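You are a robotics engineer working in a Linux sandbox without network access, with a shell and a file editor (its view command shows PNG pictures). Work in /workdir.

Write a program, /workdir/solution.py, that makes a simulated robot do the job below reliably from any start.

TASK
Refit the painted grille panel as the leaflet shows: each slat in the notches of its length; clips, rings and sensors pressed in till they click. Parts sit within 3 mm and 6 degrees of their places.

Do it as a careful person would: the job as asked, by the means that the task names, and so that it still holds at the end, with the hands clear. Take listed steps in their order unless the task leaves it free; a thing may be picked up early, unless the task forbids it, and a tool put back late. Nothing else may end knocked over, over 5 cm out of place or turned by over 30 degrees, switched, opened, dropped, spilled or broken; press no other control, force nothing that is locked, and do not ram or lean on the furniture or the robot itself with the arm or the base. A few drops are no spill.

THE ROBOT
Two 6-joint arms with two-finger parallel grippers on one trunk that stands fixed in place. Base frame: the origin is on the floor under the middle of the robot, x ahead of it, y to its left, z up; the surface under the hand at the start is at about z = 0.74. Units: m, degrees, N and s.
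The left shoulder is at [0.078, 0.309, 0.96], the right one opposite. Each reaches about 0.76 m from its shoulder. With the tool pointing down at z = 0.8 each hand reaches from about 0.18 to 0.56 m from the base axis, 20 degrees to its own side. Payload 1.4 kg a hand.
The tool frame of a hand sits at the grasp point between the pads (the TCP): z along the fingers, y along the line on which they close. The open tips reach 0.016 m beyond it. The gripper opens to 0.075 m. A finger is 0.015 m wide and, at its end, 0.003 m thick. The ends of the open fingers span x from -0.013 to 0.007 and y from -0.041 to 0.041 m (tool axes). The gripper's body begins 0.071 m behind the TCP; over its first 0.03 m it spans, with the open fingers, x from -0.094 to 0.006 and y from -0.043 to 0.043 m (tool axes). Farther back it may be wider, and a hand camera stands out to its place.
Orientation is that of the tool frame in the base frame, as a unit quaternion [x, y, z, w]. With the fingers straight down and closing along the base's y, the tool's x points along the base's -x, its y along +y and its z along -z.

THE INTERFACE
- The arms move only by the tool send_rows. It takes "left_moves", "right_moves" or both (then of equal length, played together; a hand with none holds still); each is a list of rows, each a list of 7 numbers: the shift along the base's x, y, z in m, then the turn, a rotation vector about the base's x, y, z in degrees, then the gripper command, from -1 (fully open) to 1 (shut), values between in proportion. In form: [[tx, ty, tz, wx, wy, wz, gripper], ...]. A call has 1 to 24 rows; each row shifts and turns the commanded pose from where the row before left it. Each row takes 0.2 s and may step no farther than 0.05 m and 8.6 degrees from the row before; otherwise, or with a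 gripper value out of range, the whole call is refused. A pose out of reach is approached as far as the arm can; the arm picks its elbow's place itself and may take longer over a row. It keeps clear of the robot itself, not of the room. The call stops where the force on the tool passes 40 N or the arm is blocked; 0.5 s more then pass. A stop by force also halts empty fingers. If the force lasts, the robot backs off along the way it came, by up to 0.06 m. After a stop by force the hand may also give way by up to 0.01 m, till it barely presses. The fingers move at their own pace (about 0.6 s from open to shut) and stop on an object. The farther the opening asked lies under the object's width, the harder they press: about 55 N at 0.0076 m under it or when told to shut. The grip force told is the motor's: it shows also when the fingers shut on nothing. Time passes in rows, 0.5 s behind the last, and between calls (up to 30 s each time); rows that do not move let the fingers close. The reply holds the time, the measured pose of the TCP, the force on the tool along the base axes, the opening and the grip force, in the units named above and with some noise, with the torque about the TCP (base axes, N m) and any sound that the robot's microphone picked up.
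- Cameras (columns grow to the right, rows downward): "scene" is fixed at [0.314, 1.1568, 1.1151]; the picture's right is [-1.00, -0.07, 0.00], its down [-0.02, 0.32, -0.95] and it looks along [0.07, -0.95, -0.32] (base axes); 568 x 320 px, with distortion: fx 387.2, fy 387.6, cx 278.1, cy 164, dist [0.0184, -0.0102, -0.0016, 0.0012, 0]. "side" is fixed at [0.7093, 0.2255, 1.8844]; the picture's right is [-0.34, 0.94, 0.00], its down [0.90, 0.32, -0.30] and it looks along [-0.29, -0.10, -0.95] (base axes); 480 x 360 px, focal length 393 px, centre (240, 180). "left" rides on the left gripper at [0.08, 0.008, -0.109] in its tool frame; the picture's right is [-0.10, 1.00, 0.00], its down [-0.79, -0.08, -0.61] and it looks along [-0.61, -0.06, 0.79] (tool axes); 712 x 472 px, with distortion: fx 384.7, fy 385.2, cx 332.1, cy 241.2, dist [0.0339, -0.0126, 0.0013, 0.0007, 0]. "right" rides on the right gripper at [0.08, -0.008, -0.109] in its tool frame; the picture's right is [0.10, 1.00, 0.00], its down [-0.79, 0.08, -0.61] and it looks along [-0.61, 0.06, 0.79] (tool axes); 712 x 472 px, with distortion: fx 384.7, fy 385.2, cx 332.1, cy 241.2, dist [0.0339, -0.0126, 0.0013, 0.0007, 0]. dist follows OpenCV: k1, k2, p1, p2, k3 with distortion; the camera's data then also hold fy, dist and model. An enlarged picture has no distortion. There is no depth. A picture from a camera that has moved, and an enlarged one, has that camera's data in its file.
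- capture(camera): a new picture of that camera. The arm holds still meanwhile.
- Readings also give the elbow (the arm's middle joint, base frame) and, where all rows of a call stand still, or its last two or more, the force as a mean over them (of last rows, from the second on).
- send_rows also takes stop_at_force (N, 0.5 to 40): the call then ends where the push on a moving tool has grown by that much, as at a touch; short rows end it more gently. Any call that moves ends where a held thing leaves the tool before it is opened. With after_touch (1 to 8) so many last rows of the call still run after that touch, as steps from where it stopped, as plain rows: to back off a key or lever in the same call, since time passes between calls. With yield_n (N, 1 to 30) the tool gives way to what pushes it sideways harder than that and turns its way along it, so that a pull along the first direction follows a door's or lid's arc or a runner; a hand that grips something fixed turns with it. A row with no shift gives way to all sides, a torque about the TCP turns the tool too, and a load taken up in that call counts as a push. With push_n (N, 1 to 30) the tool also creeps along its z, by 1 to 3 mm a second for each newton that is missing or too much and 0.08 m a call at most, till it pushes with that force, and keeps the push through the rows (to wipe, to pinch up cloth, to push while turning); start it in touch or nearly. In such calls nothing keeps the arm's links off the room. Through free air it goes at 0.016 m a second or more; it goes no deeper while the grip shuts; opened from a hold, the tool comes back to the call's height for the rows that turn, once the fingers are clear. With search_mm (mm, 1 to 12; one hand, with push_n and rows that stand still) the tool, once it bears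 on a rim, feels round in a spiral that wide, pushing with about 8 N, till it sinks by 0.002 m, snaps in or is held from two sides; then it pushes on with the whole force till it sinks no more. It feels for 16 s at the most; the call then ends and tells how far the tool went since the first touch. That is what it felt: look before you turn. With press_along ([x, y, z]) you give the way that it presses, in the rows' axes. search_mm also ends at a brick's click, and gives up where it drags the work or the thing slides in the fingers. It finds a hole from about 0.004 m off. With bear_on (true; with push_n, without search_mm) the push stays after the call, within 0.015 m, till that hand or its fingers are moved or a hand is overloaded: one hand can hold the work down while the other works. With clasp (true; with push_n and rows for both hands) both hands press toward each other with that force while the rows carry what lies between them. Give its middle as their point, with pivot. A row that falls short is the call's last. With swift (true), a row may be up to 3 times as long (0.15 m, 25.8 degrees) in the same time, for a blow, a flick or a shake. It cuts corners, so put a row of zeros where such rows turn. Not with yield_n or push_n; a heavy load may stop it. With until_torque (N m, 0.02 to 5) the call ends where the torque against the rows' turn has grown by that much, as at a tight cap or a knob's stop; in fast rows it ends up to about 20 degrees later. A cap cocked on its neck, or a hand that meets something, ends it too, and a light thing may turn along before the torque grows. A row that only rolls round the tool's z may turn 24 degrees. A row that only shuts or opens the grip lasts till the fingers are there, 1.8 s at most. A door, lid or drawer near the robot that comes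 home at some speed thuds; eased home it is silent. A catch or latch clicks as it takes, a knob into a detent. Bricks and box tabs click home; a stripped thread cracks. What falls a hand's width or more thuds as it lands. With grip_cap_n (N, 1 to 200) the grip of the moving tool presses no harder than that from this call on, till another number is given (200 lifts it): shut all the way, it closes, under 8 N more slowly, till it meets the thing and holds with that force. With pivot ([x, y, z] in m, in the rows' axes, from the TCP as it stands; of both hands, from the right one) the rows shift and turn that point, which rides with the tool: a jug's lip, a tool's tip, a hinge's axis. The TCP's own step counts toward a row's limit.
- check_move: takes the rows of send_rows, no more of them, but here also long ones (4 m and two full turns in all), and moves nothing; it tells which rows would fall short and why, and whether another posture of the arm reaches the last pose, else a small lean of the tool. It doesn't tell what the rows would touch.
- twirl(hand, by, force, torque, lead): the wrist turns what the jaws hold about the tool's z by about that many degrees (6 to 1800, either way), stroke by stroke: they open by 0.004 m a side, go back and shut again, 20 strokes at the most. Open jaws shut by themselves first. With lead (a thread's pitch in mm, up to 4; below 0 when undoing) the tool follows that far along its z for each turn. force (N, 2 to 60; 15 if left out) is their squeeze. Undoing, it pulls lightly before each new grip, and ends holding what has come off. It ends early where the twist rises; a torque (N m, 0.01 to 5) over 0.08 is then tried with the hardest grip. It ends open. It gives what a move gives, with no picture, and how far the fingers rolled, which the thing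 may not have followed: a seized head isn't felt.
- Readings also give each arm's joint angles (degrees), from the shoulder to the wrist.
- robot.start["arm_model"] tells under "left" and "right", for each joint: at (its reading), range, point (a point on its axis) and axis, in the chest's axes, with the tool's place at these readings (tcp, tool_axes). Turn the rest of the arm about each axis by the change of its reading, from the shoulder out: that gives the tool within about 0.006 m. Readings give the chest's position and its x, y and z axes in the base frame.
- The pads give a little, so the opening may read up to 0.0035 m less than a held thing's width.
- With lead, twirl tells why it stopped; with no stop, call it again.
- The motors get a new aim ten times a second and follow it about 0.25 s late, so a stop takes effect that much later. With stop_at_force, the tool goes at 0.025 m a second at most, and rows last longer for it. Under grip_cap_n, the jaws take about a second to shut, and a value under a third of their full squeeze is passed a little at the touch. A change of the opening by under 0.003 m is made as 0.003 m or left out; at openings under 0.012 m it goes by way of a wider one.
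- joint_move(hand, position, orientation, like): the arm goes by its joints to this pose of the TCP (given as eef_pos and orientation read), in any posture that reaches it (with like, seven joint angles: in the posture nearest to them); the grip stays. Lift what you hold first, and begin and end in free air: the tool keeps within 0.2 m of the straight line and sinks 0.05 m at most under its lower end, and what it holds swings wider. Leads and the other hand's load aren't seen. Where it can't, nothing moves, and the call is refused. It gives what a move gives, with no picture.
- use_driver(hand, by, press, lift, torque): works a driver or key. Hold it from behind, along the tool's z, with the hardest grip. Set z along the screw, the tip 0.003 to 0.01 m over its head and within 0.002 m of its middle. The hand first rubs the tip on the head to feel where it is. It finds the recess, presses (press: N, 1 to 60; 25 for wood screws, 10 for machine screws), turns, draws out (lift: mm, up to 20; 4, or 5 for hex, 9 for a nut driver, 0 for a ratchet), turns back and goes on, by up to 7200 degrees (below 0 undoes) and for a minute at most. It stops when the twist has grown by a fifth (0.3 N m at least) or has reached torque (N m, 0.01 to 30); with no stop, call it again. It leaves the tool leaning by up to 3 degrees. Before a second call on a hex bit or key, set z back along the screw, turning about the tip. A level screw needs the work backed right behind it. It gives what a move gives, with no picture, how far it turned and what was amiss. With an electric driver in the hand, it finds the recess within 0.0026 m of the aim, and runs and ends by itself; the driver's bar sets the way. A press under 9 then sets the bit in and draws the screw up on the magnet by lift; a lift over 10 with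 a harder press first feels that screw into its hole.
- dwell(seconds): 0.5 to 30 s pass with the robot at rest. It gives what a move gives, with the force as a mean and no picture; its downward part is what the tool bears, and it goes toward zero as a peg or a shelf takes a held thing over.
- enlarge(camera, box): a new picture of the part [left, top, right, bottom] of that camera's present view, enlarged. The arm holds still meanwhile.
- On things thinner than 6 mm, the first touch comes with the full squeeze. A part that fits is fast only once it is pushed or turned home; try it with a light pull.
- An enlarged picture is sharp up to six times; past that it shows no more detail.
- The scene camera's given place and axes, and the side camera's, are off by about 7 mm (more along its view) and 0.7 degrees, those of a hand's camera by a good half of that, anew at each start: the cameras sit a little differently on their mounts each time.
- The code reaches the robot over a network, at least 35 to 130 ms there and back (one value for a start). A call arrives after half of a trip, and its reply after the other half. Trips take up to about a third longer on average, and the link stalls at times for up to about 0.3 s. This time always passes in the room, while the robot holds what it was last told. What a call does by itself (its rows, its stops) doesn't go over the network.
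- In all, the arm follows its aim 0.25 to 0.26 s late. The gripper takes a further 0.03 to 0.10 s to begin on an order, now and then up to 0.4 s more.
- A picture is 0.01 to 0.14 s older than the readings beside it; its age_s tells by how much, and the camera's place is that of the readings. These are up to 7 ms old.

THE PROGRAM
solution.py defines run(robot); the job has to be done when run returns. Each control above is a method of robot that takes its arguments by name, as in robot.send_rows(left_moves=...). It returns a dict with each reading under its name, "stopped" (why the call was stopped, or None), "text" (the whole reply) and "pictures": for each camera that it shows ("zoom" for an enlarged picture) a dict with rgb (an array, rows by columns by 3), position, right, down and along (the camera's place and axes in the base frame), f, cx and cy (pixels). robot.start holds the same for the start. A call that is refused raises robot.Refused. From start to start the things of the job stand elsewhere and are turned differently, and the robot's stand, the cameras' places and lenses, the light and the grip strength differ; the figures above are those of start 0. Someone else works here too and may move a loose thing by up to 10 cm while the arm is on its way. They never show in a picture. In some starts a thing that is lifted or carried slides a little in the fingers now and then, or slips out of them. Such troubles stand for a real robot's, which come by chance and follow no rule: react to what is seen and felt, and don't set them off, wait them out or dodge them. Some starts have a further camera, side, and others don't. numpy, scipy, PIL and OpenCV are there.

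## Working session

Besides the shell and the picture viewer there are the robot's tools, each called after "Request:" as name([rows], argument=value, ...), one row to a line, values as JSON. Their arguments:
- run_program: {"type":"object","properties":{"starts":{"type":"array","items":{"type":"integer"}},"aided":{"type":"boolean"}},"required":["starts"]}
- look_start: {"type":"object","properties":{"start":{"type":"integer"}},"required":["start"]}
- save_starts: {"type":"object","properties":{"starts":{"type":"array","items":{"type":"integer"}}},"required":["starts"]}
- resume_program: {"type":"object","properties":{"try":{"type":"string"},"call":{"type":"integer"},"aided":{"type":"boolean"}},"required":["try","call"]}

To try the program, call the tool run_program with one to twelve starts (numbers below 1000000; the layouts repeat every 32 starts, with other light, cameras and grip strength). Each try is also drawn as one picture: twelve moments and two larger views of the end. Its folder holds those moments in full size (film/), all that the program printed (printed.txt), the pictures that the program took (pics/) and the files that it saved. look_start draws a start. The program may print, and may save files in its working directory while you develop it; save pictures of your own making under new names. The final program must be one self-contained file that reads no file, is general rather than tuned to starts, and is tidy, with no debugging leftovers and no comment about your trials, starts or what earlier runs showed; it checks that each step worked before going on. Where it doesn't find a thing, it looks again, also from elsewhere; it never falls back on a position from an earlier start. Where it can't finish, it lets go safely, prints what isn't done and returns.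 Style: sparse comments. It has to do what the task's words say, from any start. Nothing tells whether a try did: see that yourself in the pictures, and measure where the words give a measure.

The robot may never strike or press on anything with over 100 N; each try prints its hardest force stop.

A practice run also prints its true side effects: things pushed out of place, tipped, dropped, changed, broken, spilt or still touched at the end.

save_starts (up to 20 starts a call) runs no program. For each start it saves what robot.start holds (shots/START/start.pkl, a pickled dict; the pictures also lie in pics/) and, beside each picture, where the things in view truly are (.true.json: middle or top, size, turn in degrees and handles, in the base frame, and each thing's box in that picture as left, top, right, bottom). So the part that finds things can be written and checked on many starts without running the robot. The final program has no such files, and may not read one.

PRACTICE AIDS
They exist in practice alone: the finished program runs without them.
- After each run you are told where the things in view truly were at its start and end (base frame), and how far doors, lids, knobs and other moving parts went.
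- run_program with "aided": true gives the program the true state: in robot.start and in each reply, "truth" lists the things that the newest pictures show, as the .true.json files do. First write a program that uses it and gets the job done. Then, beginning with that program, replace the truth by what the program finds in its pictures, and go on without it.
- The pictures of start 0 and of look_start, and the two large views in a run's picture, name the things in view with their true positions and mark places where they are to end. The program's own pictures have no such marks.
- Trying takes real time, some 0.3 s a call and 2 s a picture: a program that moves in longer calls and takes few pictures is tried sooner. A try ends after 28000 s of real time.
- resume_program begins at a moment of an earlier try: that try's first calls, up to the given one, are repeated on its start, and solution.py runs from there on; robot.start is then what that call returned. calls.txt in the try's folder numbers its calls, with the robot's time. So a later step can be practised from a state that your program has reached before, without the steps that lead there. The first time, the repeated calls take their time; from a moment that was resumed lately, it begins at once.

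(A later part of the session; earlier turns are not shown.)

```bash
cd /workdir; cat src/a_geom.py src/b_shapes.py
```

```text
"""Refits the grille panel: slats, side trims, clips, fog lights, rings and sensors, in the leaflet's order."""
import contextlib
import functools
import itertools

import cv2
import numpy as np
from scipy.optimize import linear_sum_assignment
from scipy.spatial import ConvexHull
from scipy.spatial.transform import Rotation

cv2.setNumThreads(1)
MM = 1e-3
DEG = np.pi / 180
UP = np.array([0.0, 0.0, 1.0])


# ---------------------------------------------------------------- poses

def unit(v):
    v = np.asarray(v, float)
    return v / np.maximum(np.linalg.norm(v, axis=-1, keepdims=True), 1e-12)


def norm(v):
    return float(np.linalg.norm(v))


def rot(vector):
    return cv2.Rodrigues(np.array(vector, float))[0]


def rotvec(R):
    return Rotation.from_matrix(R).as_rotvec()


def pose(R=None, p=(0, 0, 0)):
    T = np.eye(4)
    if R is not None:
        T[:3, :3] = R
    T[:3, 3] = p
    return T


def shift(x=0.0, y=0.0, z=0.0):
    offset = np.stack(np.broadcast_arrays(x, y, z), -1)
    T = np.zeros(offset.shape[:-1] + (4, 4)) + np.eye(4)
    T[..., :3, 3] = offset
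    return T


def raised(T, height):
    return shift(0, 0, height) @ T


def frame(axes, origin):
    u, _, vt = np.linalg.svd(np.array(axes, float).T)
    return pose(u @ vt, origin)


def turn(axis, angle):
    """Turns about x, y or z (0, 1, 2), for one angle or many."""
    T = np.zeros(np.shape(angle) + (4, 4)) + np.eye(4)
    i, j = (axis + 1) % 3, (axis + 2) % 3
    T[..., i, i] = T[..., j, j] = np.cos(angle)
    T[..., j, i], T[..., i, j] = np.sin(angle), -np.sin(angle)
    return T


def spin(angle):
    return turn(2, angle)


def inv(T):
    return np.linalg.inv(T)


def apply(T, points):
    origin = T[..., None, :3, 3] if np.ndim(points) > 1 else T[..., :3, 3]
    return np.asarray(points, float) @ T[..., :3, :3].swapaxes(-1, -2) + origin


def nudge(T, step):
    """T shifted by step[:3] and turned about its own origin by step[3:], both in the outer axes."""
    return pose(rot(step[3:]) @ T[:3, :3], T[:3, 3] + step[:3])


def gap(A, B):
    """The step that nudges A onto B."""
    return np.concatenate([B[..., :3, 3] - A[..., :3, 3], rotvec(B[..., :3, :3] @ A[..., :3, :3].swapaxes(-1, -2))], -1)


def heading(v):
    return float(np.arctan2(v[1], v[0]))


def wrap(angle, period=2 * np.pi):
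    return (angle + period / 2) % period - period / 2


def angle_between(a, b):
    return float(np.arccos(np.clip(unit(a) @ unit(b), -1, 1)))


def turn_onto(a, b):
    return rot(unit(np.cross(a, b)) * angle_between(a, b))


# ---------------------------------------------------------------- shapes (given in mm)

PLAIN, DARK, WHITE, CHROME = range(4)
FACES = 20


def facets(corners):
    planes = ConvexHull(corners).equations
    planes = planes[np.unique(planes.round(5) + 0.0, axis=0, return_index=True)[1]]
    return planes[np.arange(FACES) % len(planes)]


class Shape:
    """Convex solids with a tone each, and points along the edges that a camera may see."""

    def __init__(self):
        self.edges, self.corners, self.tones = [], [], []

    def solid(self, corners, tone=PLAIN):
        self.corners.append(np.array(corners, float) * MM)
        self.tones.append(tone)

    def prism(self, outline, low, high, tone=PLAIN):
        self.solid([(x, y, z) for x, y in outline for z in (low, high)], tone)

    def line(self, a, b, step, out=(0, 0, 0), bulge=0.0, margin=1.0):
        """With a bulge, this is the axis of a rounded edge, of which only the outline shows."""
        a, b = np.array(a, float), np.array(b, float)
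        length = norm(b - a)
        count = max(int(round((length - 2 * margin) / step)), 1)
        for s in margin + (np.arange(count) + 0.5) * (length - 2 * margin) / count:
            self.edges.append(np.r_[(a + (b - a) * s / length) * MM, unit(b - a), out, bulge * MM])

    def circle(self, r, z, count, at=(0, 0), span=(0, 2 * np.pi)):
        for a in span[0] + (np.arange(count) + 0.5) * (span[1] - span[0]) / count:
            c, s = np.cos(a), np.sin(a)
            self.edges.append(np.r_[np.array([at[0] + r * c, at[1] + r * s, z]) * MM, -s, c, 0, 0, 0, 0, 0])

    def drum(self, r0, z0, r1, z1, tone, at=(0, 0)):
        a = np.arange(16) * np.pi / 8
        self.solid([(at[0] + r * np.cos(b), at[1] + r * np.sin(b), z) for r, z in ((r0, z0), (r1, z1)) for b in a], tone)

    def flanks(self, r, z0, z1, step, at=(0, 0)):
        for side in (1, -1):
            self.line((*at, z0), (*at, z1), step, bulge=side * r, margin=0.5)

    def bar(self, x, y, z, tone, step, rounding=0.0, skip=()):
        self.solid(list(itertools.product(x, y, z)), tone)
        inner = np.array([x, y, z], float) + [rounding, -rounding]
        for axis in range(3):
            u, v = [k for k in range(3) if k != axis]
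            for i, j in itertools.product((0, 1), (0, 1)):
                out = np.zeros(3)
                out[[u, v]] = 2 * i - 1, 2 * j - 1
                if any(out @ face > 0 for face in skip):
                    continue
                a = np.zeros(3)
                a[[u, v]] = inner[u, i], inner[v, j]
                b = a.copy()
                a[axis], b[axis] = inner[axis]
                self.line(a, b, step if norm(b - a) > 30 else 1.8, out, rounding, margin=0.5)

    def done(self):
        self.edges = np.array(self.edges).reshape(-1, 10)
        self.tones = np.array(self.tones)
        self.planes = np.array([facets(c) for c in self.corners])
        self.middles = np.array([c.mean(0) for c in self.corners])
        self.radii = np.array([np.linalg.norm(c - c.mean(0), axis=1).max() for c in self.corners])
        self.hull = np.vstack(self.corners)
        self.hull = self.hull[ConvexHull(self.hull).vertices]
        self.middle = (self.hull.min(0) + self.hull.max(0)) / 2
        self.radius = np.linalg.norm(self.hull - self.middle, axis=1).max()
        self.points = np.vstack([self.hull, self.edges[self.edges[:, 9] < 2.5 * MM, :3][::3]])
        return self


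# The world's frame is the panel's: origin in the middle of its top face, x away from the robot, y to the left.
TABLE = -30 * MM
TALLEST = TABLE + 34 * MM
NOTCH_X = (-39, -13, 13, 39)
NOTCH_DEPTH = 10
BOSSES = [(x, side * (110 + x / 4)) for side in (1, -1) for x in (-57, 57)]
BOSS_HEIGHT = 6
FOG_HOLES = [(22, 181), (22, -181)]
SENSOR_HOLES = [(-44, 166), (-44, -166)]


def panel_shape():
    s = Shape()
    for side in (1, -1):
        def at(x, y, z=0):
            return x, side * (y + x / 4), z

        for z, step in ((0, 9), (-22, 20)):
            s.line((75, 0, z), (75, side * 203, z), step)
            s.line((-75, 0, z), (-75, side * 181, z), step)
            s.line((58, side * 220, z), (-14, side * 220, z), step * 0.6)
            s.line((-28, side * 215.64, z), (-65, side * 195.45, z), step * 0.6)
        for x in (53, -53):
            s.line((x, 0, 0), at(x, 98), 8)
        walls = [-53] + [x + d for x in NOTCH_X for d in (-5.8, 5.8)] + [53]
        for a, b in zip(walls[::2], walls[1::2]):
            s.line(at(a, 98), at(b, 98), 3.5, margin=1.5)
            s.prism([at(x, y)[:2] for x in (a, b) for y in (98, 113)], -22, 0)
        for x in NOTCH_X:
            end = side * (110.8 + x / 4)
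            s.line((x - 5.8, end, 0), (x + 5.8, end, 0), 3, margin=1.5)
            for wall in (x - 5.8, x + 5.8):
                s.line(at(wall, 98), (wall, end, 0), 3, margin=1.5)
        s.prism([at(x, y)[:2] for x in (-53, 53) for y in (98, 113)], -22, -NOTCH_DEPTH - 0.5, DARK)
        s.prism([at(-75, 112)[:2], at(75, 112)[:2], (75, side * 220), (-20, side * 220), (-75, side * 190)], -22, 0)
        s.prism([(side * x, y * (113 + side * x / 4)) for x in (53, 75) for y in (1, -1)], -22, 0)
    s.prism([(x, y * (98 + x / 4)) for x in (53, -53) for y in (1, -1)], -22, -19.5, DARK)
    s.prism([(x, y) for x in (91, -91) for y in (236, -236)], -30, -22)
    for x, y in ((80, 60), (80, -60), (-80, 60), (-80, -60), (0, 225), (0, -225)):
        dx, dy = (5, 12) if x else (12, 5)
        s.prism([(x + i * dx, y + j * dy) for i in (1, -1) for j in (1, -1)], -22, -12)
    for xy in BOSSES:
        s.drum(5.8, 0, 5.8, BOSS_HEIGHT, DARK, xy)
        s.circle(5.8, 0, 10, xy)
        s.circle(5.6, BOSS_HEIGHT - 0.2, 10, xy)
    for xy in FOG_HOLES:
        s.circle(21.3, 0, 32, xy)
    for xy in SENSOR_HOLES:
        s.circle(8, 0, 16, xy)
    return s.done()


def slat_shape(half):
    s = Shape()
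    cap = half - 16
    s.bar((-cap, cap), (-5, 5), (0, 18), DARK, 14, 0.8, skip=[UP])
    s.bar((-cap, cap), (-4.8, 4.8), (18, 22), CHROME, 14, 1.3, skip=[-UP])
    for side in (1, -1):
        s.bar(sorted((side * (cap - 2), side * half)), (-5, 5), (0, 10), DARK, 14, 0.8, skip=[(-side, 0, 0)])
        s.line((-cap, 5 * side, 18.4), (cap, 5 * side, 18.4), 14)
        s.line((side * cap, -5, 18.4), (side * cap, 5, 18.4), 1.6)
    return s.done()


def trim_shape():
    s = Shape()
    s.prism([(x * a, y * b) for x in (1, -1) for y in (1, -1) for a, b in ((71, 7.4), (67.4, 11))], 0, 6, CHROME)
    for side in (1, -1):
        for z in (0, 6):
            s.line((-65, side * 11, z), (65, side * 11, z), 6)
            s.line((side * 71, -5, z), (side * 71, 5, z), 3)
            s.circle(6.6, z, 16, (side * 58.75, 0))
    for k, (x, y) in enumerate(((1, 1), (-1, 1), (-1, -1), (1, -1))):
        s.circle(6, 6, 2, (x * 65, y * 5), (k * np.pi / 2, (k + 1) * np.pi / 2))
    s.bar((-40, 40), (-8.75, 8.75), (6, 16), CHROME, 8, 2.0, skip=[-UP])
    return s.done()


def turned_shape(profile, tones, rims, flanks):
    """A body of revolution from (radius, height) pairs."""
    s = Shape()
    for (low, high), tone in zip(profile, tones):
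        s.drum(*low, *high, tone)
    for r, z in rims:
        s.circle(r, z, int(np.clip(3 * r, 8, 36)))
    for r, low, high in flanks:
        s.flanks(r, low, high, 1.4 if r < 12 else 2.5)
    return s.done()


def clip_shape():
    return turned_shape([((1.8, 0), (3, 3)), ((3, 3), (3, 14)), ((9.5, 14), (9.5, 23.6)), ((9.5, 23.6), (7.7, 25))], [DARK] * 4,
                        [(1.8, 0), (3, 3), (9.5, 14), (9.5, 23.6), (7.7, 25)], [(3, 3, 14), (9.5, 14, 23.6)])


def fog_shape():
    return turned_shape([((19, 0), (20.4, 1.6)), ((20.4, 1.6), (20.4, 16)), ((24, 16), (24, 24.6)), ((24, 24.6), (22.4, 26.1)),
                         ((18.5, 26.1), (13, 31)), ((13, 31), (4, 34))], [DARK] * 4 + [CHROME] * 2,
                        [(19, 0), (20.4, 1.6), (24, 16), (24, 24.6), (22.4, 26.1), (18.5, 26.1)], [(20.4, 1.6, 16), (24, 16, 24.6)])


def sensor_shape():
    return turned_shape([((7, 0), (7.5, 1)), ((7.5, 1), (7.5, 16)), ((11, 16), (11, 25)), ((11, 25), (9.7, 26))], [DARK] * 2 + [WHITE] * 2,
                        [(7, 0), (7.5, 1), (11, 16), (11, 25)], [(7.5, 1, 16), (11, 16, 25)])


def ring_shape():
    s = Shape()
    for k in range(12):
        for section in (((25.7, 0), (29, 0), (29, 10), (25.7, 10)), ((20.5, 10), (29, 10), (29, 11), (27.3, 14), (20.5, 14))):
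            s.solid([(r * np.cos(a), r * np.sin(a), z) for r, z in section for a in (k * np.pi / 6, (k + 1) * np.pi / 6)], CHROME)
    for r, z in ((29, 0), (29, 10.6), (27.3, 14), (19.8, 14), (19.8, 10), (24.8, 0)):
        s.circle(r, z, 36)
    s.flanks(29, 0, 10.6, 2.5)
    return s.done()


def box_shape(x, y, z):
    s = Shape()
    s.solid(list(itertools.product(x, y, z)))
    return s.done()


def leaflet_shape():
    s = Shape()
    lean = np.array([np.sin(35 * DEG), 0, np.cos(35 * DEG)])
    corners = [up * lean + (0, y, 2) for up, y in ((0, -212), (0, 212), (298, 212), (298, -212))]
    s.solid(corners + [(x, y, 0) for x in (0, 171) for y in (-215, 215)])
    for k in range(4):
        s.line(corners[k - 1], corners[k], 14)
    return s.done()


def stand_shape():
    """The beam that carries the arms, and their upper links, in the base frame."""
    s = Shape()
    s.prism([(x, y) for x in (-120, 163) for y in (-435, 435)], 800, 863, DARK)
    for y in (-300, 300):
        s.drum(80, 863, 80, 1100, DARK, (60, y))
    return s.done()


# A finger in its tool frame, from the tip up: z, x of its back edge, thickness. Its front edge is at x = 6.3.
FINGER = ((16, -7.3, 2.9), (-11.9, -30, 7.7), (-34.7, -52, 17.2), (-48, -76, 28), (-52, -94, 30), (-71, -94, 30))


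def hand_shape(width):
    s = Shape()
    for side in (1, -1):
        def at(x, y, z):
            return x, side * (y + width / MM / 2), z

        for pair in zip(FINGER, FINGER[1:]):
            s.solid([at(x, y, min(z, 15.3)) for z, back, thick in pair for x in (6.3, back) for y in (0, thick)], DARK)
        s.line(at(6.3, 2.86, 15.3), at(6.3, 7.65, -11.9), 2.5, margin=3)
        s.line(at(6.3, 7.65, -11.9), at(6.3, 14.3, -27.9), 2.5, margin=2)
        for y in (1.0, 1.45, 1.9):
            s.line(at(6.3, y - 0.2, 15.3), at(6.3, y + 0.2, 15.3), 1, margin=0)
        s.line(at(4.5, 0, 15.3), at(-7.3, 0, 15.3), 2.2, margin=1.5)
        s.line(at(-7.3, 0, 15.3), at(-35.6, 0.92, -19.7), 3, margin=4)
    s.prism([(x, y) for x in (-94, 9) for y in (-47, 47)], -88, -59, DARK)
    return s.done()


def hand_points(width, eye):
    """Points all over the hand, its wrist and its camera; the last column is 1 for those that keep a wider berth."""
    levels, backs, thicks = np.array(FINGER)[::-1].T
    points = []
    for z in (16, 12, 8, 3, -3, -11, -22, -34, -43, -52):
        back, thick = np.interp(z, levels, backs), np.interp(z, levels, thicks)
        for x in np.linspace(back, 6.3, int((6.3 - back) / (6 if z > 0 else 14)) + 2):
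            points += [(x, side * (y + width / MM / 2), z, z < -20) for side in (1, -1) for y in (0, thick)]
    points += [(x, y, -59, 1) for x in np.linspace(-94, 9, 7) for y in np.linspace(-47, 47, 7)]
    points += [(x, y, -88, 1) for x in (-94, -44, 9) for y in (-47, 0, 47)]
    points += [(36 * np.cos(a) - 44, 36 * np.sin(a), z, 1) for a in np.arange(8) * np.pi / 4 for z in (-115, -150, -190)]
    x, y, z = eye / MM + (7.5, 0, -9.5)
    points += [(x + a, y + b, z + c, 1) for a, c in ((16, -2), (2, 16), (-16, 2), (-2, -16)) for b in (12, 0, -12)]
    points += [(a, y, z + 4, 1) for a in (10, 25, 40, 55)]
    return np.array(points, float) * (MM, MM, MM, 1)


class Scene:
    """Placed shapes, for rays and distances."""

    def __init__(self, placed):
        planes = []
        for shape, T in placed:
            normals = shape.planes[..., :3] @ T[:3, :3].T
            planes.append(np.dstack([normals, shape.planes[..., 3] - normals @ T[:3, 3]]))
        self.planes = np.concatenate(planes)
        self.middles = np.vstack([apply(T, shape.middles) for shape, T in placed])
        self.radii = np.concatenate([shape.radii for shape, _ in placed])
        self.tones = np.concatenate([shape.tones for shape, _ in placed])
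        self.owners = np.concatenate([np.full(len(shape.radii), k) for k, (shape, _) in enumerate(placed)])

    def cast(self, eye, rays, grow=0.0):
        """Depth, tone and owner of what each unit ray meets first. A solid round the eye doesn't count."""
        grow = np.broadcast_to(grow, self.radii.shape)
        offset = self.middles - eye
        along = rays @ offset.T
        ray, solid = np.nonzero((offset ** 2).sum(1) - along ** 2 < (self.radii + 2 * np.abs(grow)) ** 2)
        room = grow[:, None] - self.planes[..., :3] @ eye - self.planes[..., 3]
        slope = np.einsum("pfk,pk->pf", self.planes[solid, :, :3], rays[ray])
        t = room[solid] / np.where(np.abs(slope) < 1e-12, 1e-12, slope)
        enter = np.where(slope < 0, t, -1).max(1)
        hit = (enter < np.where(slope >= 0, t, 9).min(1)) & (enter > 0.03)
        depths = np.full(along.shape, np.inf)
        depths[ray[hit], solid[hit]] = enter[hit]
        first = depths.argmin(1)
        depth = depths.min(1)
        met = np.isfinite(depth)
        return depth, np.where(met, self.tones[first], PLAIN), np.where(met, self.owners[first], -1)


class Kind:
    """A kind of part. It is taken across width, with the pads above floor, at one of slides along its x.
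    It meets the rim of its seat at entry over the seated height. All in mm. The first of its rests is the usual one."""

    def __init__(self, name, shape, seats, rests, width, floor, entry, slides=(0,), clicks=False):
        self.name, self.shape, self.seats, self.clicks = name, shape, seats, clicks
        self.width, self.floor, self.entry, self.slides = width * MM, floor * MM, entry * MM, np.array(slides) * MM
        self.round = len(slides) == 1
        self.ends = shape.middle + np.outer((0.5, -0.5), np.ptp(shape.hull, axis=0) * np.eye(3)[2 if self.round else 0])
        self.rests = []
        for T in rests:
            middle = apply(T, shape.middle)
            self.rests.append(shift(-middle[0], -middle[1], -apply(T, shape.hull)[:, 2].min()) @ T)

    def apart(self, A, B):
        """How far the ends of a part at A are from those of one at B, whichever way round."""
        here, there = apply(A, self.ends), apply(B, self.ends)
        return min(np.linalg.norm(here - ends, axis=1).max() for ends in (there, there[::-1]))


def seat(x, y, z, angle=0.0):
    return shift(x * MM, y * MM, z * MM) @ spin(angle)


PANEL, LEAFLET, STAND = panel_shape(), leaflet_shape(), stand_shape()
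UPRIGHT, UPSIDE_DOWN, ON_SIDE, LYING, PROPPED = np.eye(4), turn(0, np.pi), turn(0, np.pi / 2), turn(1, np.pi / 2), turn(1, 77 * DEG)
SLATS = [Kind(name + " slat", slat_shape(110 + x / 4), [seat(x, 0, -NOTCH_DEPTH, np.pi / 2)], [UPRIGHT, ON_SIDE],
              width=10, floor=7, entry=NOTCH_DEPTH, slides=np.array([48, 60, 72]) + x / 4)
         for name, x in zip(("shortest", "short", "long", "longest"), NOTCH_X)]
TRIM = Kind("side trim", trim_shape(), [seat(0, 110 * side, 0, side * np.arctan(0.25)) for side in (1, -1)], [UPRIGHT],
            width=17.5, floor=8.5, entry=BOSS_HEIGHT, slides=(27, 14, 0))
CLIP = Kind("push clip", clip_shape(), [seat(x, y, -6.5) for x, y in BOSSES], [LYING, UPSIDE_DOWN],
            width=19, floor=15, entry=12.5, clicks=True)
FOG = Kind("fog light", fog_shape(), [seat(x, y, -16) for x, y in FOG_HOLES], [UPRIGHT, PROPPED], width=48, floor=17.5, entry=16)
RING = Kind("fog light ring", ring_shape(), [seat(x, y, 0) for x, y in FOG_HOLES], [UPRIGHT], width=58, floor=2.5, entry=10, clicks=True)
SENSOR = Kind("parking sensor", sensor_shape(), [seat(x, y, -16) for x, y in SENSOR_HOLES], [UPRIGHT, PROPPED, UPSIDE_DOWN],
              width=22, floor=17.5, entry=16, clicks=True)
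FAMILIES = [SLATS, [TRIM], [CLIP], [FOG], [RING], [SENSOR]]
KINDS = [kind for family in FAMILIES for kind in family]


class Part:
    """A part is astray when it lies on anything but the bare table."""

    def __init__(self, kind, T, score=1.0, astray=False):
        self.kind, self.T, self.score, self.astray = kind, T, score, astray
        self.sight, self.edges = 0.0, 0.0
        self.seat = None

    @property
    def shape(self):
        return self.kind.shape

    @property
    def middle(self):
        return apply(self.T, self.shape.middle)

    @property
    def corners(self):
        return apply(self.T, self.shape.hull)
```

```bash
cd /workdir; cat src/c_vision.py
```

```text
# ---------------------------------------------------------------- pictures and model fitting

LINEAR = ((np.arange(256) / 255) ** 2.2).astype(np.float32)


def camera_pose(picture):
    return frame([picture["right"], picture["down"], picture["along"]], picture["position"])


@functools.lru_cache(4)
def linear_light(view):
    return cv2.GaussianBlur(LINEAR[view.rgb], (0, 0), 0.7)


@functools.lru_cache(3)
def edge_maps(view, spread):
    """How well each pixel lies on an edge: 16 maps by the way it brightens, then 8 by direction alone."""
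    tone = cv2.GaussianBlur(view.rgb.astype(np.float32), (0, 0), 0.9)
    gx, gy = cv2.Sobel(tone, -1, 1, 0, scale=1 / 8), cv2.Sobel(tone, -1, 0, 1, scale=1 / 8)
    red = gx[..., 0] ** 2 + gy[..., 0] ** 2 > gx[..., 2] ** 2 + gy[..., 2] ** 2
    gx, gy = np.where(red, gx[..., 0], gx[..., 2]), np.where(red, gy[..., 0], gy[..., 2])
    size, angle = cv2.cartToPolar(gx, gy)
    size = np.maximum(size - 0.9 * cv2.blur(size, (7, 7)), 0) ** 2
    strength = (255 * size / (size + 1.5)).astype(np.uint8)
    way = (angle * (64 / np.pi) + 0.5).astype(np.uint8) & 127
    table = np.zeros(256, np.uint8)
    kernel = cv2.getStructuringElement(cv2.MORPH_ELLIPSE, (2 * spread + 1,) * 2)
    maps = []
    for k in range(16):
        table[:128] = 255 * np.clip((32 - np.abs(wrap(np.arange(128) * 360 / 128 - 22.5 * k, 360))) / 16, 0, 1)
        agree = cv2.multiply(cv2.LUT(way, table), strength, scale=1 / 255)
        maps.append(cv2.blur(cv2.dilate(agree, kernel), (3, 3)))
    return np.array(maps + [np.maximum(maps[k], maps[k + 8]) for k in range(8)])


def map_index(normals, signs):
    way = np.round(np.arctan2(normals[..., 1], normals[..., 0]) * 8 / np.pi).astype(int)
    return np.where(signs == 0, 16 + way % 8, (way + 8 * (signs < 0)) % 16)


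class View:
    """A picture, where it was taken from (T), and the shapes that ride with the camera."""

    def __init__(self, picture, T, riders=(), grey=150.0):
        self.rgb = np.ascontiguousarray(picture["rgb"], np.uint8)
        self.T = T
        self.riders = list(riders)
        self.f = np.array([picture["f"], picture.get("fy", picture["f"])], float)
        self.centre = np.array([picture["cx"], picture["cy"]], float) - 0.5
        self.dist = np.array(picture.get("dist", np.zeros(5)), float)
        self.size = np.array(self.rgb.shape[1::-1])
        self.open = None
        self.grey = grey
        self.located, self.source = False, None

    @property
    def eye(self):
        return self.T[:3, 3]

    def project(self, points):
        local = (points - self.eye) @ self.T[:3, :3]
        depth = np.maximum(local[..., 2], 1e-3)
        x, y = local[..., 0] / depth, local[..., 1] / depth
        k1, k2, p1, p2, k3 = self.dist[:5]
        r = np.minimum(x * x + y * y, 2.0)
        gain = 1 + r * (k1 + r * (k2 + r * k3))
        return np.stack([x * gain + 2 * p1 * x * y + p2 * np.minimum(r + 2 * x * x, 6),
                         y * gain + p1 * np.minimum(r + 2 * y * y, 6) + 2 * p2 * x * y], -1) * self.f + self.centre

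    def inside(self, uv, margin=4):
        return ((uv >= margin) & (uv <= self.size - 1 - margin)).all(-1)

    def hand(self):
        return [(shape, self.T @ T) for shape, T in self.riders]

    def sample(self, image, uv, *layer):
        uv = np.clip(uv + 0.5, 0, self.size - 1).astype(np.int32)
        return image[(*layer, uv[..., 1], uv[..., 0])]

    def sees(self, uv):
        """Whether these pixels are in the picture and not hidden by the hand."""
        if self.open is None:
            self.open = np.ones(self.rgb.shape[:2], np.uint8)
            for shape, T in self.hand():
                for corners in shape.corners:
                    cv2.fillConvexPoly(self.open, cv2.convexHull(self.project(apply(T, corners)).astype(np.int32)), 0)
            self.open = cv2.erode(self.open, np.ones((9, 9), np.uint8))
        return self.inside(uv) & (self.sample(self.open, uv) > 0)

    def table_grey(self):
        """How bright the bare table is in this view, or None if little of it shows."""
        uv = self.project(np.c_[grid(span(0.22, 0.015), span(0.5, 0.015)), np.full(31 * 67, TABLE)])
        rgb = self.sample(self.rgb, uv[self.sees(uv)]).astype(float).reshape(-1, 3)
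        level = rgb.max(1)[(np.ptp(rgb, axis=1) < 0.25 * rgb.max(1)) & (rgb.max(1) > 70)]
        return float(np.median(level)) if len(level) > 100 else None

    def darkness(self, rgb, light=1.0):
        return np.clip((0.66 - rgb.max(-1) / (light * self.grey)) / 0.22, 0, 1)

    def whiteness(self, rgb, light=1.0):
        return np.clip((rgb.mean(-1) / (light * self.grey) - 0.95) / 0.2, 0, 1)

    def edges_across(self, uv, normals, signs, reach):
        """Offsets and strengths of the three clearest edges along each normal."""
        steps = np.arange(-reach - 1, reach + 1.01, 0.5)
        line = uv[:, None] + steps[None, :, None] * normals[:, None]
        profile = 0
        for aside in (-1.2, 0, 1.2):
            at = (line + aside * normals[:, None, ::-1] * (1, -1)).astype(np.float32)
            profile = profile + cv2.remap(linear_light(self), at[..., 0], at[..., 1], cv2.INTER_CUBIC, borderMode=cv2.BORDER_REPLICATE) / 3
        slope = profile[:, 2:] - profile[:, :-2]
        size = np.where(slope.sum(2) * signs[:, None] < 0, 0, np.sqrt((slope ** 2).sum(2)))
        a, b, c = size[:, :-2], size[:, 1:-1], size[:, 2:]
        offset = steps[2:-2] + 0.25 * (a - c) / np.minimum(a - 2 * b + c, -1e-9)
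        strength = np.sqrt(((116 * slope[:, 1:-1] / (np.maximum(profile[:, 2:-2], 0) + 0.004) ** 0.55) ** 2).mean(2))
        strength = np.where((b > a) & (b >= c) & (strength > 1.5), strength, 0)
        best = np.argsort(-strength, 1)[:, :3]
        return np.clip(np.take_along_axis(offset, best, 1), -99, 99), np.take_along_axis(strength, best, 1)


def outline(view, shape, T, others=(), margin=1.2 * MM):
    """The edge points of a shape that the view should show: points, tangents, and which side is the brighter."""
    points, tangents = apply(T, shape.edges[:, :3]), shape.edges[:, 3:6] @ T[:3, :3].T
    out, bulge = shape.edges[:, 6:9] @ T[:3, :3].T, shape.edges[:, 9]
    to_eye = view.eye - points
    square = to_eye - tangents * (to_eye * tangents).sum(1)[:, None]
    across = unit(np.cross(tangents, square))
    facing = (across * out).sum(1)
    k = np.minimum(np.abs(bulge) / np.maximum(np.linalg.norm(square, axis=1), 1e-6), 1)
    points = points + across * (bulge * np.where(facing < 0, -1, 1) * np.sqrt(1 - k * k))[:, None] + unit(square) * (np.abs(bulge) * k)[:, None]
    keep = view.inside(view.project(points)) & (np.linalg.norm(square, axis=1) > 0.2 * np.linalg.norm(to_eye, axis=1)) & (k < 0.9)
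    keep &= (bulge == 0) | ~out.any(1) | (np.abs(facing) > 0.98)
    points, tangents, across = points[keep], tangents[keep], across[keep]
    if not len(points):
        return points, tangents, np.zeros(0)
    scene = Scene([(shape, T)] + list(others) + view.hand())
    distance = np.linalg.norm(points - view.eye, axis=1)
    depth = scene.cast(view.eye, unit(points - view.eye), np.where(scene.owners == 0, -0.3 * MM, margin))[0]
    seen = depth > distance - 3 * margin
    aside = across * np.maximum(0.8 * MM, 1.3 * distance / view.f[0])[:, None]
    dark = (scene.cast(view.eye, unit(np.vstack([points + aside, points - aside]) - view.eye))[1] == DARK).reshape(2, -1)
    seen &= ~dark.all(0)
    return points[seen], tangents[seen], (dark[1].astype(float) - dark[0])[seen]


def image_edges(view, points, tangents):
    uv = view.project(points)
    along = unit(view.project(points + 1e-4 * tangents) - uv)
    return uv, along[:, ::-1] * (-1, 1)


def sensitivity(view, points, normals, pivot):
    """Pixels along each normal for a step of the shape about pivot."""
    local = (points - view.eye) @ view.T[:3, :3]
    g = np.c_[normals, -(normals * local[:, :2]).sum(1) / local[:, 2]] * view.f[0] / local[:, 2:] @ view.T[:3, :3].T
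    return np.c_[g, np.cross(points - pivot, g)]


def moved(T, step, pivot):
    return nudge(shift(*pivot), step) @ shift(*-pivot) @ T


class Fit:
    """A fitted pose, the share of its edges that were found, and its covariance about the pivot."""

    def __init__(self, T, score=0.0, count=0, cov=None):
        self.T, self.score, self.count = T, score, count
        self.cov = np.eye(6) if cov is None else cov


def grid(*axes):
    return np.stack(np.meshgrid(*axes, indexing="ij"), -1).reshape(-1, len(axes))


def span(reach, step):
    return np.arange(-round(reach / step), round(reach / step) + 1) * step


def edge_scores(view, shape, T, poses, others=(), spread=2):
    """For many poses near T, how well the shape's edges lie on those of the picture."""
    points, tangents, signs = outline(view, shape, T, others)
    if len(points) < 8:
        return np.zeros(len(poses))
    some = np.unique(np.linspace(0, len(points) - 1, 80).astype(int))
    index = map_index(image_edges(view, points[some], tangents[some])[1], signs[some])
    points, maps = apply(inv(T), points[some]), edge_maps(view, spread)
    return np.concatenate([view.sample(maps, view.project(apply(batch, points)), index).mean(1) for batch in batches(poses)]) / 255


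def batches(items, size=2000):
    return [items[k:k + size] for k in range(0, len(items), size)]


def nudged(T, steps, pivot):
    """T for each of many steps about pivot."""
    moves = shift(*(steps[:, :3] + pivot).T)
    moves[:, :3, :3] = Rotation.from_rotvec(steps[:, 3:]).as_matrix()
    return moves @ shift(*-pivot) @ T


def refine(views, shape, T, sigma, pivot=None, others=(), rounds=((5, 2.0), (3, 1.0), (3, 0.6)), anchor=None):
    """Pulls the shape's edges onto the pictures'. sigma (6 values or a covariance) holds it near anchor."""
    anchor = T if anchor is None else anchor
    pivot = apply(anchor, shape.middle) if pivot is None else pivot
    held = np.linalg.inv(np.diag(np.square(sigma)) if np.ndim(sigma) == 1 else sigma)
    local = apply(inv(anchor), pivot)
    for reach, width in rounds:
        centre = apply(T, local)
        rows = []
        for view in views:
            points, tangents, signs = outline(view, shape, T, others)
            if len(points):
                zoom = np.sqrt(max(view.f[0] / 400, 1))
                uv, normals = image_edges(view, points, tangents)
                offsets, strengths = view.edges_across(uv, normals, signs, int(np.ceil(reach * zoom)))
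                rows.append((sensitivity(view, points, normals, centre) / zoom, offsets / zoom, strengths))
        if sum(len(row[0]) for row in rows) < 8:
            return Fit(T)
        J, offsets, strengths = (np.vstack(column) for column in zip(*rows))
        merit = strengths ** 2 / (strengths ** 2 + 9) * (strengths / (strengths.max(1, keepdims=True) + 1e-6)) ** 0.3
        away = gap(anchor @ shift(*local), T @ shift(*local))
        step, each = np.zeros(6), np.arange(len(J))
        for _ in range(7):
            match = merit / (1 + ((offsets - (J @ step)[:, None]) / (1.5 * width)) ** 2) ** 2
            pick = match.argmax(1)
            weight = match[each, pick] / width ** 2
            known = J.T @ (J * weight[:, None]) + held
            step = np.linalg.solve(known, J.T @ (weight * offsets[each, pick]) - held @ away)
        T = moved(T, step, centre)
    close = np.abs(offsets - (J @ step)[:, None]) < 1.0
    return Fit(T, float((close * merit).max(1).mean()), len(J), np.linalg.inv(known))


SCATTER = np.random.default_rng(0).normal(size=(4000, 6))


def pin_down(views, shape, T, cov, pivot, others=(), enough=0.85, anchor=None, guesses=None):
    """Like refine, but from further guesses as long as the fit is poor."""
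    anchor = T if anchor is None else anchor
    rounds = ((8, 4), (5, 2), (3, 1), (3, 0.6))
    best = refine(views, shape, T, cov, pivot, others, rounds, anchor)
    if best.score < enough and best.count:
        poses = nudged(T, SCATTER @ np.linalg.cholesky(cov if guesses is None else guesses).T, pivot)
        for k in np.argsort(-sum(edge_scores(view, shape, T, poses, others, 3) for view in views))[:5]:
            fit = refine(views, shape, poses[k], cov, pivot, others, rounds, anchor)
            best = fit if fit.score > best.score and fit.count > 0.6 * best.count else best
            if best.score >= enough:
                break
    return best


def scatter(T, sigma):
    """The covariance, in the world's axes, of errors whose sizes are given along and about the axes of T."""
    spread = np.kron(np.eye(2), T[:3, :3]) * sigma
    return spread @ spread.T


def likeness(view, shape, T, others=()):
    """How well the picture is dark, white or neither where the shape says so, and the share of it that is in sight."""
    low, high = shape.hull.min(0) - 4 * MM, shape.hull.max(0) + 4 * MM
    points = apply(T, low + (high - low) * np.random.default_rng(0).random((500, 3)))
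    uv, rays = view.project(points), unit(points - view.eye)
    scene = Scene([(shape, T)] + list(others) + view.hand())
    blur = max(0.6 * MM, 1.2 * norm(T[:3, 3] - view.eye) / view.f[0])
    _, tone, owner = scene.cast(view.eye, rays, np.where(scene.owners == 0, -blur, blur))
    _, outer_tone, outer_owner = scene.cast(view.eye, rays, blur)
    whole = Scene([(shape, T)]).cast(view.eye, rays, -blur)[2] == 0
    shown = view.inside(uv, 1)
    rgb = view.sample(view.rgb, uv).astype(float)
    sure, beside = shown & (owner == 0) & (tone == outer_tone), shown & (outer_owner < 0)
    light = np.clip(np.percentile(rgb[beside].max(1), 40) / view.grey, 0.4, 1) if beside.sum() > 5 else 0.8
    dark = view.darkness(rgb, light)
    grey = np.ptp(rgb, axis=1) < 0.3 * rgb.max(1) + 12
    result = 1.0
    for where, match, enough in ((sure & (tone == DARK), view.darkness(rgb) * grey, 0.8), (sure & (tone == WHITE), view.whiteness(rgb, light), 0.6),
                                 (sure & (tone == CHROME), (1 - dark) * grey, 0.6), (beside, 1 - dark, 0.7)):
        if where.sum() > 5:
            result *= min(match[where].mean() / enough, 1)
    return result, (shown & (owner == 0)).sum() / max(whole.sum(), 1)
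```

```bash
cd /workdir; cat src/d_search.py
```

```text
# ---------------------------------------------------------------- finding things

def blueness(rgb):
    rgb = rgb.astype(np.float32)
    return np.clip(((rgb[..., 2] - rgb[..., 0]) / (rgb.mean(-1) + 20) - 0.1) / 0.25, 0, 1)


class Overhead:
    """A view redrawn as from straight above, on level planes. Columns run along x, rows along y."""

    def __init__(self, view, low, high, step):
        self.view, self.low, self.step = view, np.array(low), step
        self.x, self.y = np.meshgrid(*(np.arange(a, b, step, dtype=np.float32) for a, b in zip(low, high)))

    def layer(self, z):
        uv = self.view.project(np.dstack([self.x, self.y, np.full_like(self.x, z)])).astype(np.float32)
        return cv2.remap(self.view.rgb, uv, None, cv2.INTER_LINEAR, borderMode=cv2.BORDER_REPLICATE), self.view.sees(uv)


def sharpness(view, cameras, points, margin=20):
    """How well a camera like that of view would show level things at points from each pose, from 0 to 0.75."""
    local = apply(inv(cameras), points)
    uv = view.project(apply(view.T, local))
    rays = points - cameras[:, None, :3, 3]
    detail = view.f[0] * MM * -rays[..., 2] / (rays ** 2).sum(-1)
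    seen = view.inside(uv, margin) & view.sees(uv) & (local[..., 2] > 0.05)
    return (np.minimum(detail ** 2, 0.75) * seen).astype(np.float32)


def sight_panel(view, turns):
    """Where the panel is by its paint alone, and the share of the paint that shows there."""
    top = Overhead(view, (-0.45, -0.6), (0.45, 0.6), 4 * MM)
    rgb, seen = top.layer(0)
    paint = (blueness(rgb) - 0.4) * seen
    u, v = np.meshgrid(span(236, 4), span(236, 4))
    found = []
    for a in turns:
        x, y = u * np.cos(a) + v * np.sin(a), np.abs(v * np.cos(a) - u * np.sin(a))
        face = (np.abs(x) < 75) & (y < np.minimum(220, 231 + 0.55 * x)) & ((np.abs(x) > 53) | (y > 98 + x / 4)) & (np.hypot(x - 22, y - 181) > 21)
        match = cv2.filter2D(paint.astype(np.float32), -1, face / (0.6 * face.sum()), borderType=cv2.BORDER_CONSTANT)
        k = match.argmax()
        found.append((match.flat[k], shift(top.x.flat[k], top.y.flat[k]) @ spin(a)))
    return max(found, key=lambda item: item[0])


def fit_fingers(views, width):
    """The camera's true pose in the tool frame, from views that are placed in that frame."""
    hand, view = hand_shape(width), views[0]
    offsets = grid(span(14 * MM, 0.7 * MM), span(14 * MM, 0.7 * MM), span(8 * MM, 4 * MM)) @ view.T[:3, :3].T
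    poses = shift(*offsets.T)
    start = poses[edge_scores(view, hand, np.eye(4), poses).argmax()]
    fit = refine(views, hand, start, [5 * MM] * 3 + [0.25 * DEG] * 3, view.eye, rounds=((6, 3), (5, 2), (3, 1), (3, 0.6)), anchor=np.eye(4))
    return inv(fit.T) @ view.T, fit.score


def find_leaflet(view):
    steps = grid(span(0.1, 4 * MM), span(0.2, 5 * MM), [0], [0], [0], span(8 * DEG, 2 * DEG))
    others, fits = [(PANEL, np.eye(4))], []
    for yaw in (-17 * DEG, 0, 17 * DEG):
        T = shift(0.2, 0, TABLE) @ spin(yaw)
        poses = nudged(T, steps, T[:3, 3])
        T = poses[edge_scores(view, LEAFLET, T, poses, others, 3).argmax()]
        fits.append(refine([view], LEAFLET, T, (0.02, 0.02, 0.001, 0.002, 0.03, 0.1), T[:3, 3], others, ((8, 4), (5, 2), (3, 1))))
    best = max(fits, key=lambda fit: fit.score * (fit.count > 25))
    return best.T if best.score > 0.5 and best.count > 25 else None


class Evidence:
    """What several views show on level planes over a patch of table or panel: edges by direction, and tones."""

    STEP, LEVELS, RIM = 2 * MM, np.array([6, 11, 15, 21, 26]) * MM, 66
    DARK, LIGHT, WHITE, WOOD = 8, 9, 10, 11

    def __init__(self, views, low, high, ground, fixtures):
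        self.low, self.ground = np.array(low), ground
        self.cells = np.ceil((np.array(high) - low) / self.STEP / 4).astype(int) * 4
        sums = np.zeros((len(self.LEVELS), 13, *self.cells), np.uint16)
        coarse = self.low + self.STEP * (4 * grid(*(np.arange(n // 4) for n in self.cells)) + 1.5)
        coarse = np.c_[coarse, np.full(len(coarse), ground + 14 * MM)]
        scene = Scene(fixtures)
        for view in views:
            weight = 30 * sharpness(view, view.T[None], coarse, 3)[0]
            lit = np.nonzero(weight > 2)[0]
            if len(lit):
                weight[lit] *= scene.cast(view.eye, unit(coarse[lit] - view.eye))[0] > np.linalg.norm(coarse[lit] - view.eye, axis=1)
                self.gather(view, (weight * (weight > 2)).astype(np.uint16).reshape(self.cells // 4).repeat(4, 0).repeat(4, 1), sums)
        self.maps = np.zeros((len(self.LEVELS), 12, *(self.cells + 2 * self.RIM)), np.uint8)
        for level, layer in enumerate(sums):
            self.maps[level, :, self.RIM:-self.RIM, self.RIM:-self.RIM] = layer[:12] * (255 / np.maximum(layer[12], 1)).astype(np.float32)

    def gather(self, view, weights, sums):
        i, j = np.nonzero(weights)
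        points = np.c_[self.low + self.STEP * np.c_[i, j], np.full(len(i), self.ground + 14 * MM)]
        flow = [(view.project(points + step) - view.project(points)).astype(np.float32) for step in MM * np.eye(3)[:2]]
        index = [map_index((np.cos(a) * flow[0] + np.sin(a) * flow[1])[:, ::-1] * (-1, 1), np.zeros(1)) for a in np.arange(8) * np.pi / 8]
        for level, height in enumerate(self.LEVELS):
            points[:, 2] = self.ground + height
            uv = view.project(points)
            u, v = np.clip(uv + 0.5, 0, view.size - 1).astype(np.int32).T
            rgb = view.rgb[v, u].astype(np.float32)
            dark, wood = view.darkness(rgb), (rgb[:, 0] > 1.6 * rgb[:, 2] + 8) & (rgb[:, 0] > 0.6 * view.grey)
            layers = [edge_maps(view, 2)[k, v, u] / np.float32(255) for k in index] + [dark, 1 - dark, view.whiteness(rgb), wood, 1]
            weight = 8 * weights[i, j] * view.sees(uv)
            for channel, layer in enumerate(layers):
                sums[level, channel][i, j] += (layer * weight).astype(np.uint16)

    def spots(self, kind, rest, count):
        """The poses at which a part that rests like this suits the evidence best."""
        x, y, z, direction, channel = template(kind, rest).T
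        levels = np.abs(z[:, None] - self.LEVELS).argmin(1)
        best, best_yaw = np.zeros(self.cells, np.uint16), np.zeros(self.cells, np.float32)
        for yaw in yaws_of(kind, rest):
            channels = np.where(channel < 0, np.round((direction + yaw) * 8 / np.pi) % 8, channel).astype(int)
            i, j = np.round(apply(spin(yaw), np.c_[x, y, z])[:, :2] / self.STEP).astype(int).T + self.RIM
            total = np.zeros(self.cells, np.uint16)
            for level, k, a, b in zip(levels, channels, i, j):
                total += self.maps[level, k, a:a + self.cells[0], b:b + self.cells[1]]
            best_yaw[total > best] = yaw
            best = np.maximum(best, total)
        found = []
        while len(found) < count and best.max() > 0.45 * 255 * len(x):
            cell = np.array(np.unravel_index(best.argmax(), best.shape))
            T = shift(*(self.low + self.STEP * cell), self.ground) @ spin(best_yaw[tuple(cell)]) @ kind.rests[rest]
            found.append((best.max() / 255 / len(x), T))
            taken = cv2.convexHull(np.round((apply(T, kind.shape.hull)[:, :2] - self.low) / self.STEP).astype(np.int32)[:, ::-1].copy())
            cv2.fillConvexPoly(best, taken, 0)
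            cv2.polylines(best, [taken], True, 0, 5)
        return found

    def blocks(self):
        """Wooden things on the table, as boxes."""
        wood = cv2.morphologyEx((self.maps[2, self.WOOD] > 110).astype(np.uint8), cv2.MORPH_OPEN, np.ones((5, 5), np.uint8))
        found = []
        for contour in cv2.findContours(wood, cv2.RETR_EXTERNAL, cv2.CHAIN_APPROX_SIMPLE)[0]:
            if cv2.contourArea(contour) > 200:
                s = Shape()
                s.prism((self.low + self.STEP * (cv2.boxPoints(cv2.minAreaRect(contour))[:, ::-1] - self.RIM)) / MM, -30, -8)
                found.append((s.done(), np.eye(4)))
        return found


def yaws_of(kind, rest):
    if kind.round:
        return [0.0] if abs(kind.rests[rest][2, 2]) > 0.99 else np.arange(16) * np.pi / 8
    return np.arange(0, 180 if abs(kind.rests[rest][2, 2]) > 0.99 else 360, 2 if kind in SLATS else 3) * DEG


@functools.lru_cache(None)
def template(kind, rest):
    """A resting part from above: x, y, height, and an edge's direction or else the channel of a tone."""
    T = kind.rests[rest]
    above = View({"rgb": np.zeros((400, 400, 3)), "f": 1400, "cx": 200, "cy": 200}, shift(0, 0, 1) @ turn(0, np.pi))
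    points, tangents, _ = outline(above, kind.shape, T)
    level = (np.abs(tangents[:, 2]) < 0.5) & (points[:, 2] > 3 * MM)
    rows = [thinned(np.c_[points, np.arctan2(tangents[:, 1], tangents[:, 0]), np.full(len(points), -1)][level], 48)]
    size = np.abs(apply(T, kind.shape.hull)).max(0) + 7 * MM
    points = grid(span(size[0], 1.5 * MM), span(size[1], 1.5 * MM), [10 * MM])
    rays, scene = unit(points - above.eye), Scene([(kind.shape, T)])
    depth, tone, _ = scene.cast(above.eye, rays, -1.5 * MM)
    beside = (scene.cast(above.eye, rays, 4 * MM)[2] < 0) & (scene.cast(above.eye, rays, 7 * MM)[2] == 0)
    points[:, 2] = np.where(np.isfinite(depth), 1 - depth, 10 * MM)
    for where, channel, count in ((tone == DARK, Evidence.DARK, 24), (tone == WHITE, Evidence.WHITE, 24), (beside, Evidence.LIGHT, 14)):
        rows.append(thinned(np.c_[points, np.zeros(len(points)), np.full(len(points), channel)][where], count))
    return np.vstack(rows)


def thinned(rows, count):
    """So many rows whose points lie far apart."""
    chosen, apart = [], np.ones(len(rows))
    for _ in range(min(count, len(rows))):
        chosen.append(apart.argmax())
        apart = np.minimum(apart, np.linalg.norm(rows[:, :2] - rows[chosen[-1], :2], axis=1))
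    return rows[chosen]


def fit_resting(view, kind, T, others, reach=6 * MM, rise=1.5 * MM):
    """A part that rests about at T, fitted to a view and scored."""
    middle = apply(T, kind.shape.middle)
    axes = spin(0 if kind.round else heading(T[:3, 0]))[:3, :3]
    across = span(reach, max(1.2 * MM, reach / 12))
    grazing = angle_between(view.eye - middle, UP) > 55 * DEG
    offsets = grid(across if kind.round else [0], across, span(3 * MM * grazing, 1.5 * MM)) @ axes.T
    lying = kind.round and abs(T[2, 2]) < 0.99
    fits = []
    for yaw in np.arange(8) * np.pi / 4 if lying else [0]:
        start = moved(T, np.r_[0, 0, 0, 0, 0, yaw], middle)
        turns = span(16 * DEG, 8 * DEG) if lying else [0] if kind.round else span(reach / 0.12, 0.7 * DEG)
        poses = nudged(start, np.array([np.r_[offset, 0, 0, a] for offset in offsets for a in turns]), middle)
        scores = edge_scores(view, kind.shape, start, poses, others)
        if not kind.round:
            start = poses[scores.argmax()]
            along = span((8 if kind in SLATS else 2) * reach, MM)
            poses = start @ shift(along)
            scores = edge_scores(view, kind.shape, start, poses, others) - 0.5 * np.abs(along)
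        fits.append((scores.max(), poses[scores.argmax()]))
    best = Part(kind, T, 0.0)
    for _, start in sorted(fits, key=lambda item: -item[0])[:3]:
        level = 4 * DEG if lying else 0.4 * DEG
        fit = refine([view], kind.shape, start, (4 * MM, 4 * MM, rise, level, level, 10 * DEG), None, others)
        like, sight = likeness(view, kind.shape, fit.T, others)
        if fit.score * like > best.score:
            best.T, best.score, best.sight, best.edges = fit.T, fit.score * like, sight, fit.score
            best.dev = (round(fit.score, 2), round(float(like), 2), fit.count)  # dev
    return best


def overlap(a, b):
    outlines = [cv2.convexHull(part.corners[:, :2].astype(np.float32) * 1000) for part in (a, b)]
    return cv2.intersectConvexConvex(*outlines)[0] / min(map(cv2.contourArea, outlines))


def find_parts(views, evidence, families, others, fallen=()):
    """All parts of these families that the views show on the table, the surest first. Fallen kinds may lie in any way."""
    jobs = []
    for family in families:
        kind = family[(len(family) - 1) // 2]
        for rest in range(len(kind.rests) if kind in fallen else 1):
            for rough, T in evidence.spots(kind, rest, 3 * len(family) * len(kind.seats) + 2):
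                corners = apply(T, kind.shape.hull)
                merits = np.array([np.sqrt(sharpness(view, view.T[None], corners, 6)[0]).mean() for view in views])
                jobs += [(k, family, T, rough) for k in np.argsort(-merits)[:2] if merits[k] > 0.7 * merits.max() > 0]
    found = []
    for k, family, T, rough in sorted(jobs, key=lambda job: job[0]):
        part = max((fit_resting(views[k], kind, T, others) for kind in family), key=lambda part: part.score)
        ray = part.middle - views[k].eye
        part.T = shift(*ray * (evidence.ground - part.corners[:, 2].min()) / ray[2]) @ part.T
        part.rough, part.view = rough, k  # dev
        part.score *= min(part.sight + 0.15, 1)
        found.append(part)
    return distinct([part for part in found if part.score > 0.35])


def distinct(parts):
    """The surest of parts that would lie in each other, the surest first."""
    kept = []
    for part in sorted(parts, key=lambda part: -part.score):
        if all(overlap(part, other) < 0.3 or (part.astray or other.astray) and part.kind.width != other.kind.width for other in kept):
            kept.append(part)
    return kept


def along_rays(kind, T, eye):
    """Poses that look like T from eye, but lie higher, lower or aslant."""
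    heights = np.arange(-30, 25, 3) * MM
    ends = apply(T, kind.ends)
    rays = (ends - eye) / (ends - eye)[:, 2:]
    if kind.round:
        height, a, b = grid(heights, span(30 * DEG, 15 * DEG), span(30 * DEG, 15 * DEG)).T
        steps = np.c_[np.outer(height, rays.mean(0)), a, b, 0 * a]
    else:
        lifted = ends + grid(heights, heights)[..., None] * rays
        steps = np.c_[lifted.mean(1) - ends.mean(0), np.cross(T[:3, 0], unit(lifted[:, 0] - lifted[:, 1]))]
    return nudged(T, steps, ends.mean(0))


def find_astray(views, kind, around, seats, others, relief):
    """Parts that lie on the panel or on other things: sought in each view alone, then moved along its rays till all agree."""
    def likeliest(T, poses):
        scores = sum(edge_scores(view, kind.shape, T, poses) for view in views)
        return scores.max(), poses[scores.argmax()]

    guesses = []
    for view in views:
        evidence = Evidence([view], around[:2] - 0.14, around[:2] + 0.14, 0.0, others[:1])
        for rest in range(len(kind.rests)):
            for _, T in evidence.spots(kind, rest, 10):
                score, T = likeliest(T, along_rays(kind, T, view.eye))
                guesses.append((score, T) if kind.round else likeliest(T, T @ shift(span(50 * MM, MM))))
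    found = []
    for T in seats + [T for _, T in sorted(guesses, key=lambda guess: -guess[0])[:24]]:
        fit = refine(views, kind.shape, T, [3 * MM] * 3 + [8 * DEG] * 3, None, others)
        points = apply(fit.T, kind.shape.points)
        buried = np.mean(relief.height(points) > points[:, 2] + 3 * MM) > 0.2
        borne = (relief.height(points, 3) - points[:, 2]).max() > -4 * MM and relief.height(points, 2).max() > TABLE
        if fit.count > 40 and (borne and not buried or any(kind.apart(fit.T, seat) < kind.entry / 2 for seat in seats)):
            like, sight = np.mean([likeness(view, kind.shape, fit.T, others) for view in views], 0)
            found.append(Part(kind, fit.T, fit.score * like * min(sight + 0.4, 1), astray=True))
            found[-1].dev = (round(fit.score, 2), round(float(like), 2), fit.count, round(float(sight), 2))  # dev
    return distinct([part for part in found if part.score > 0.35])
```

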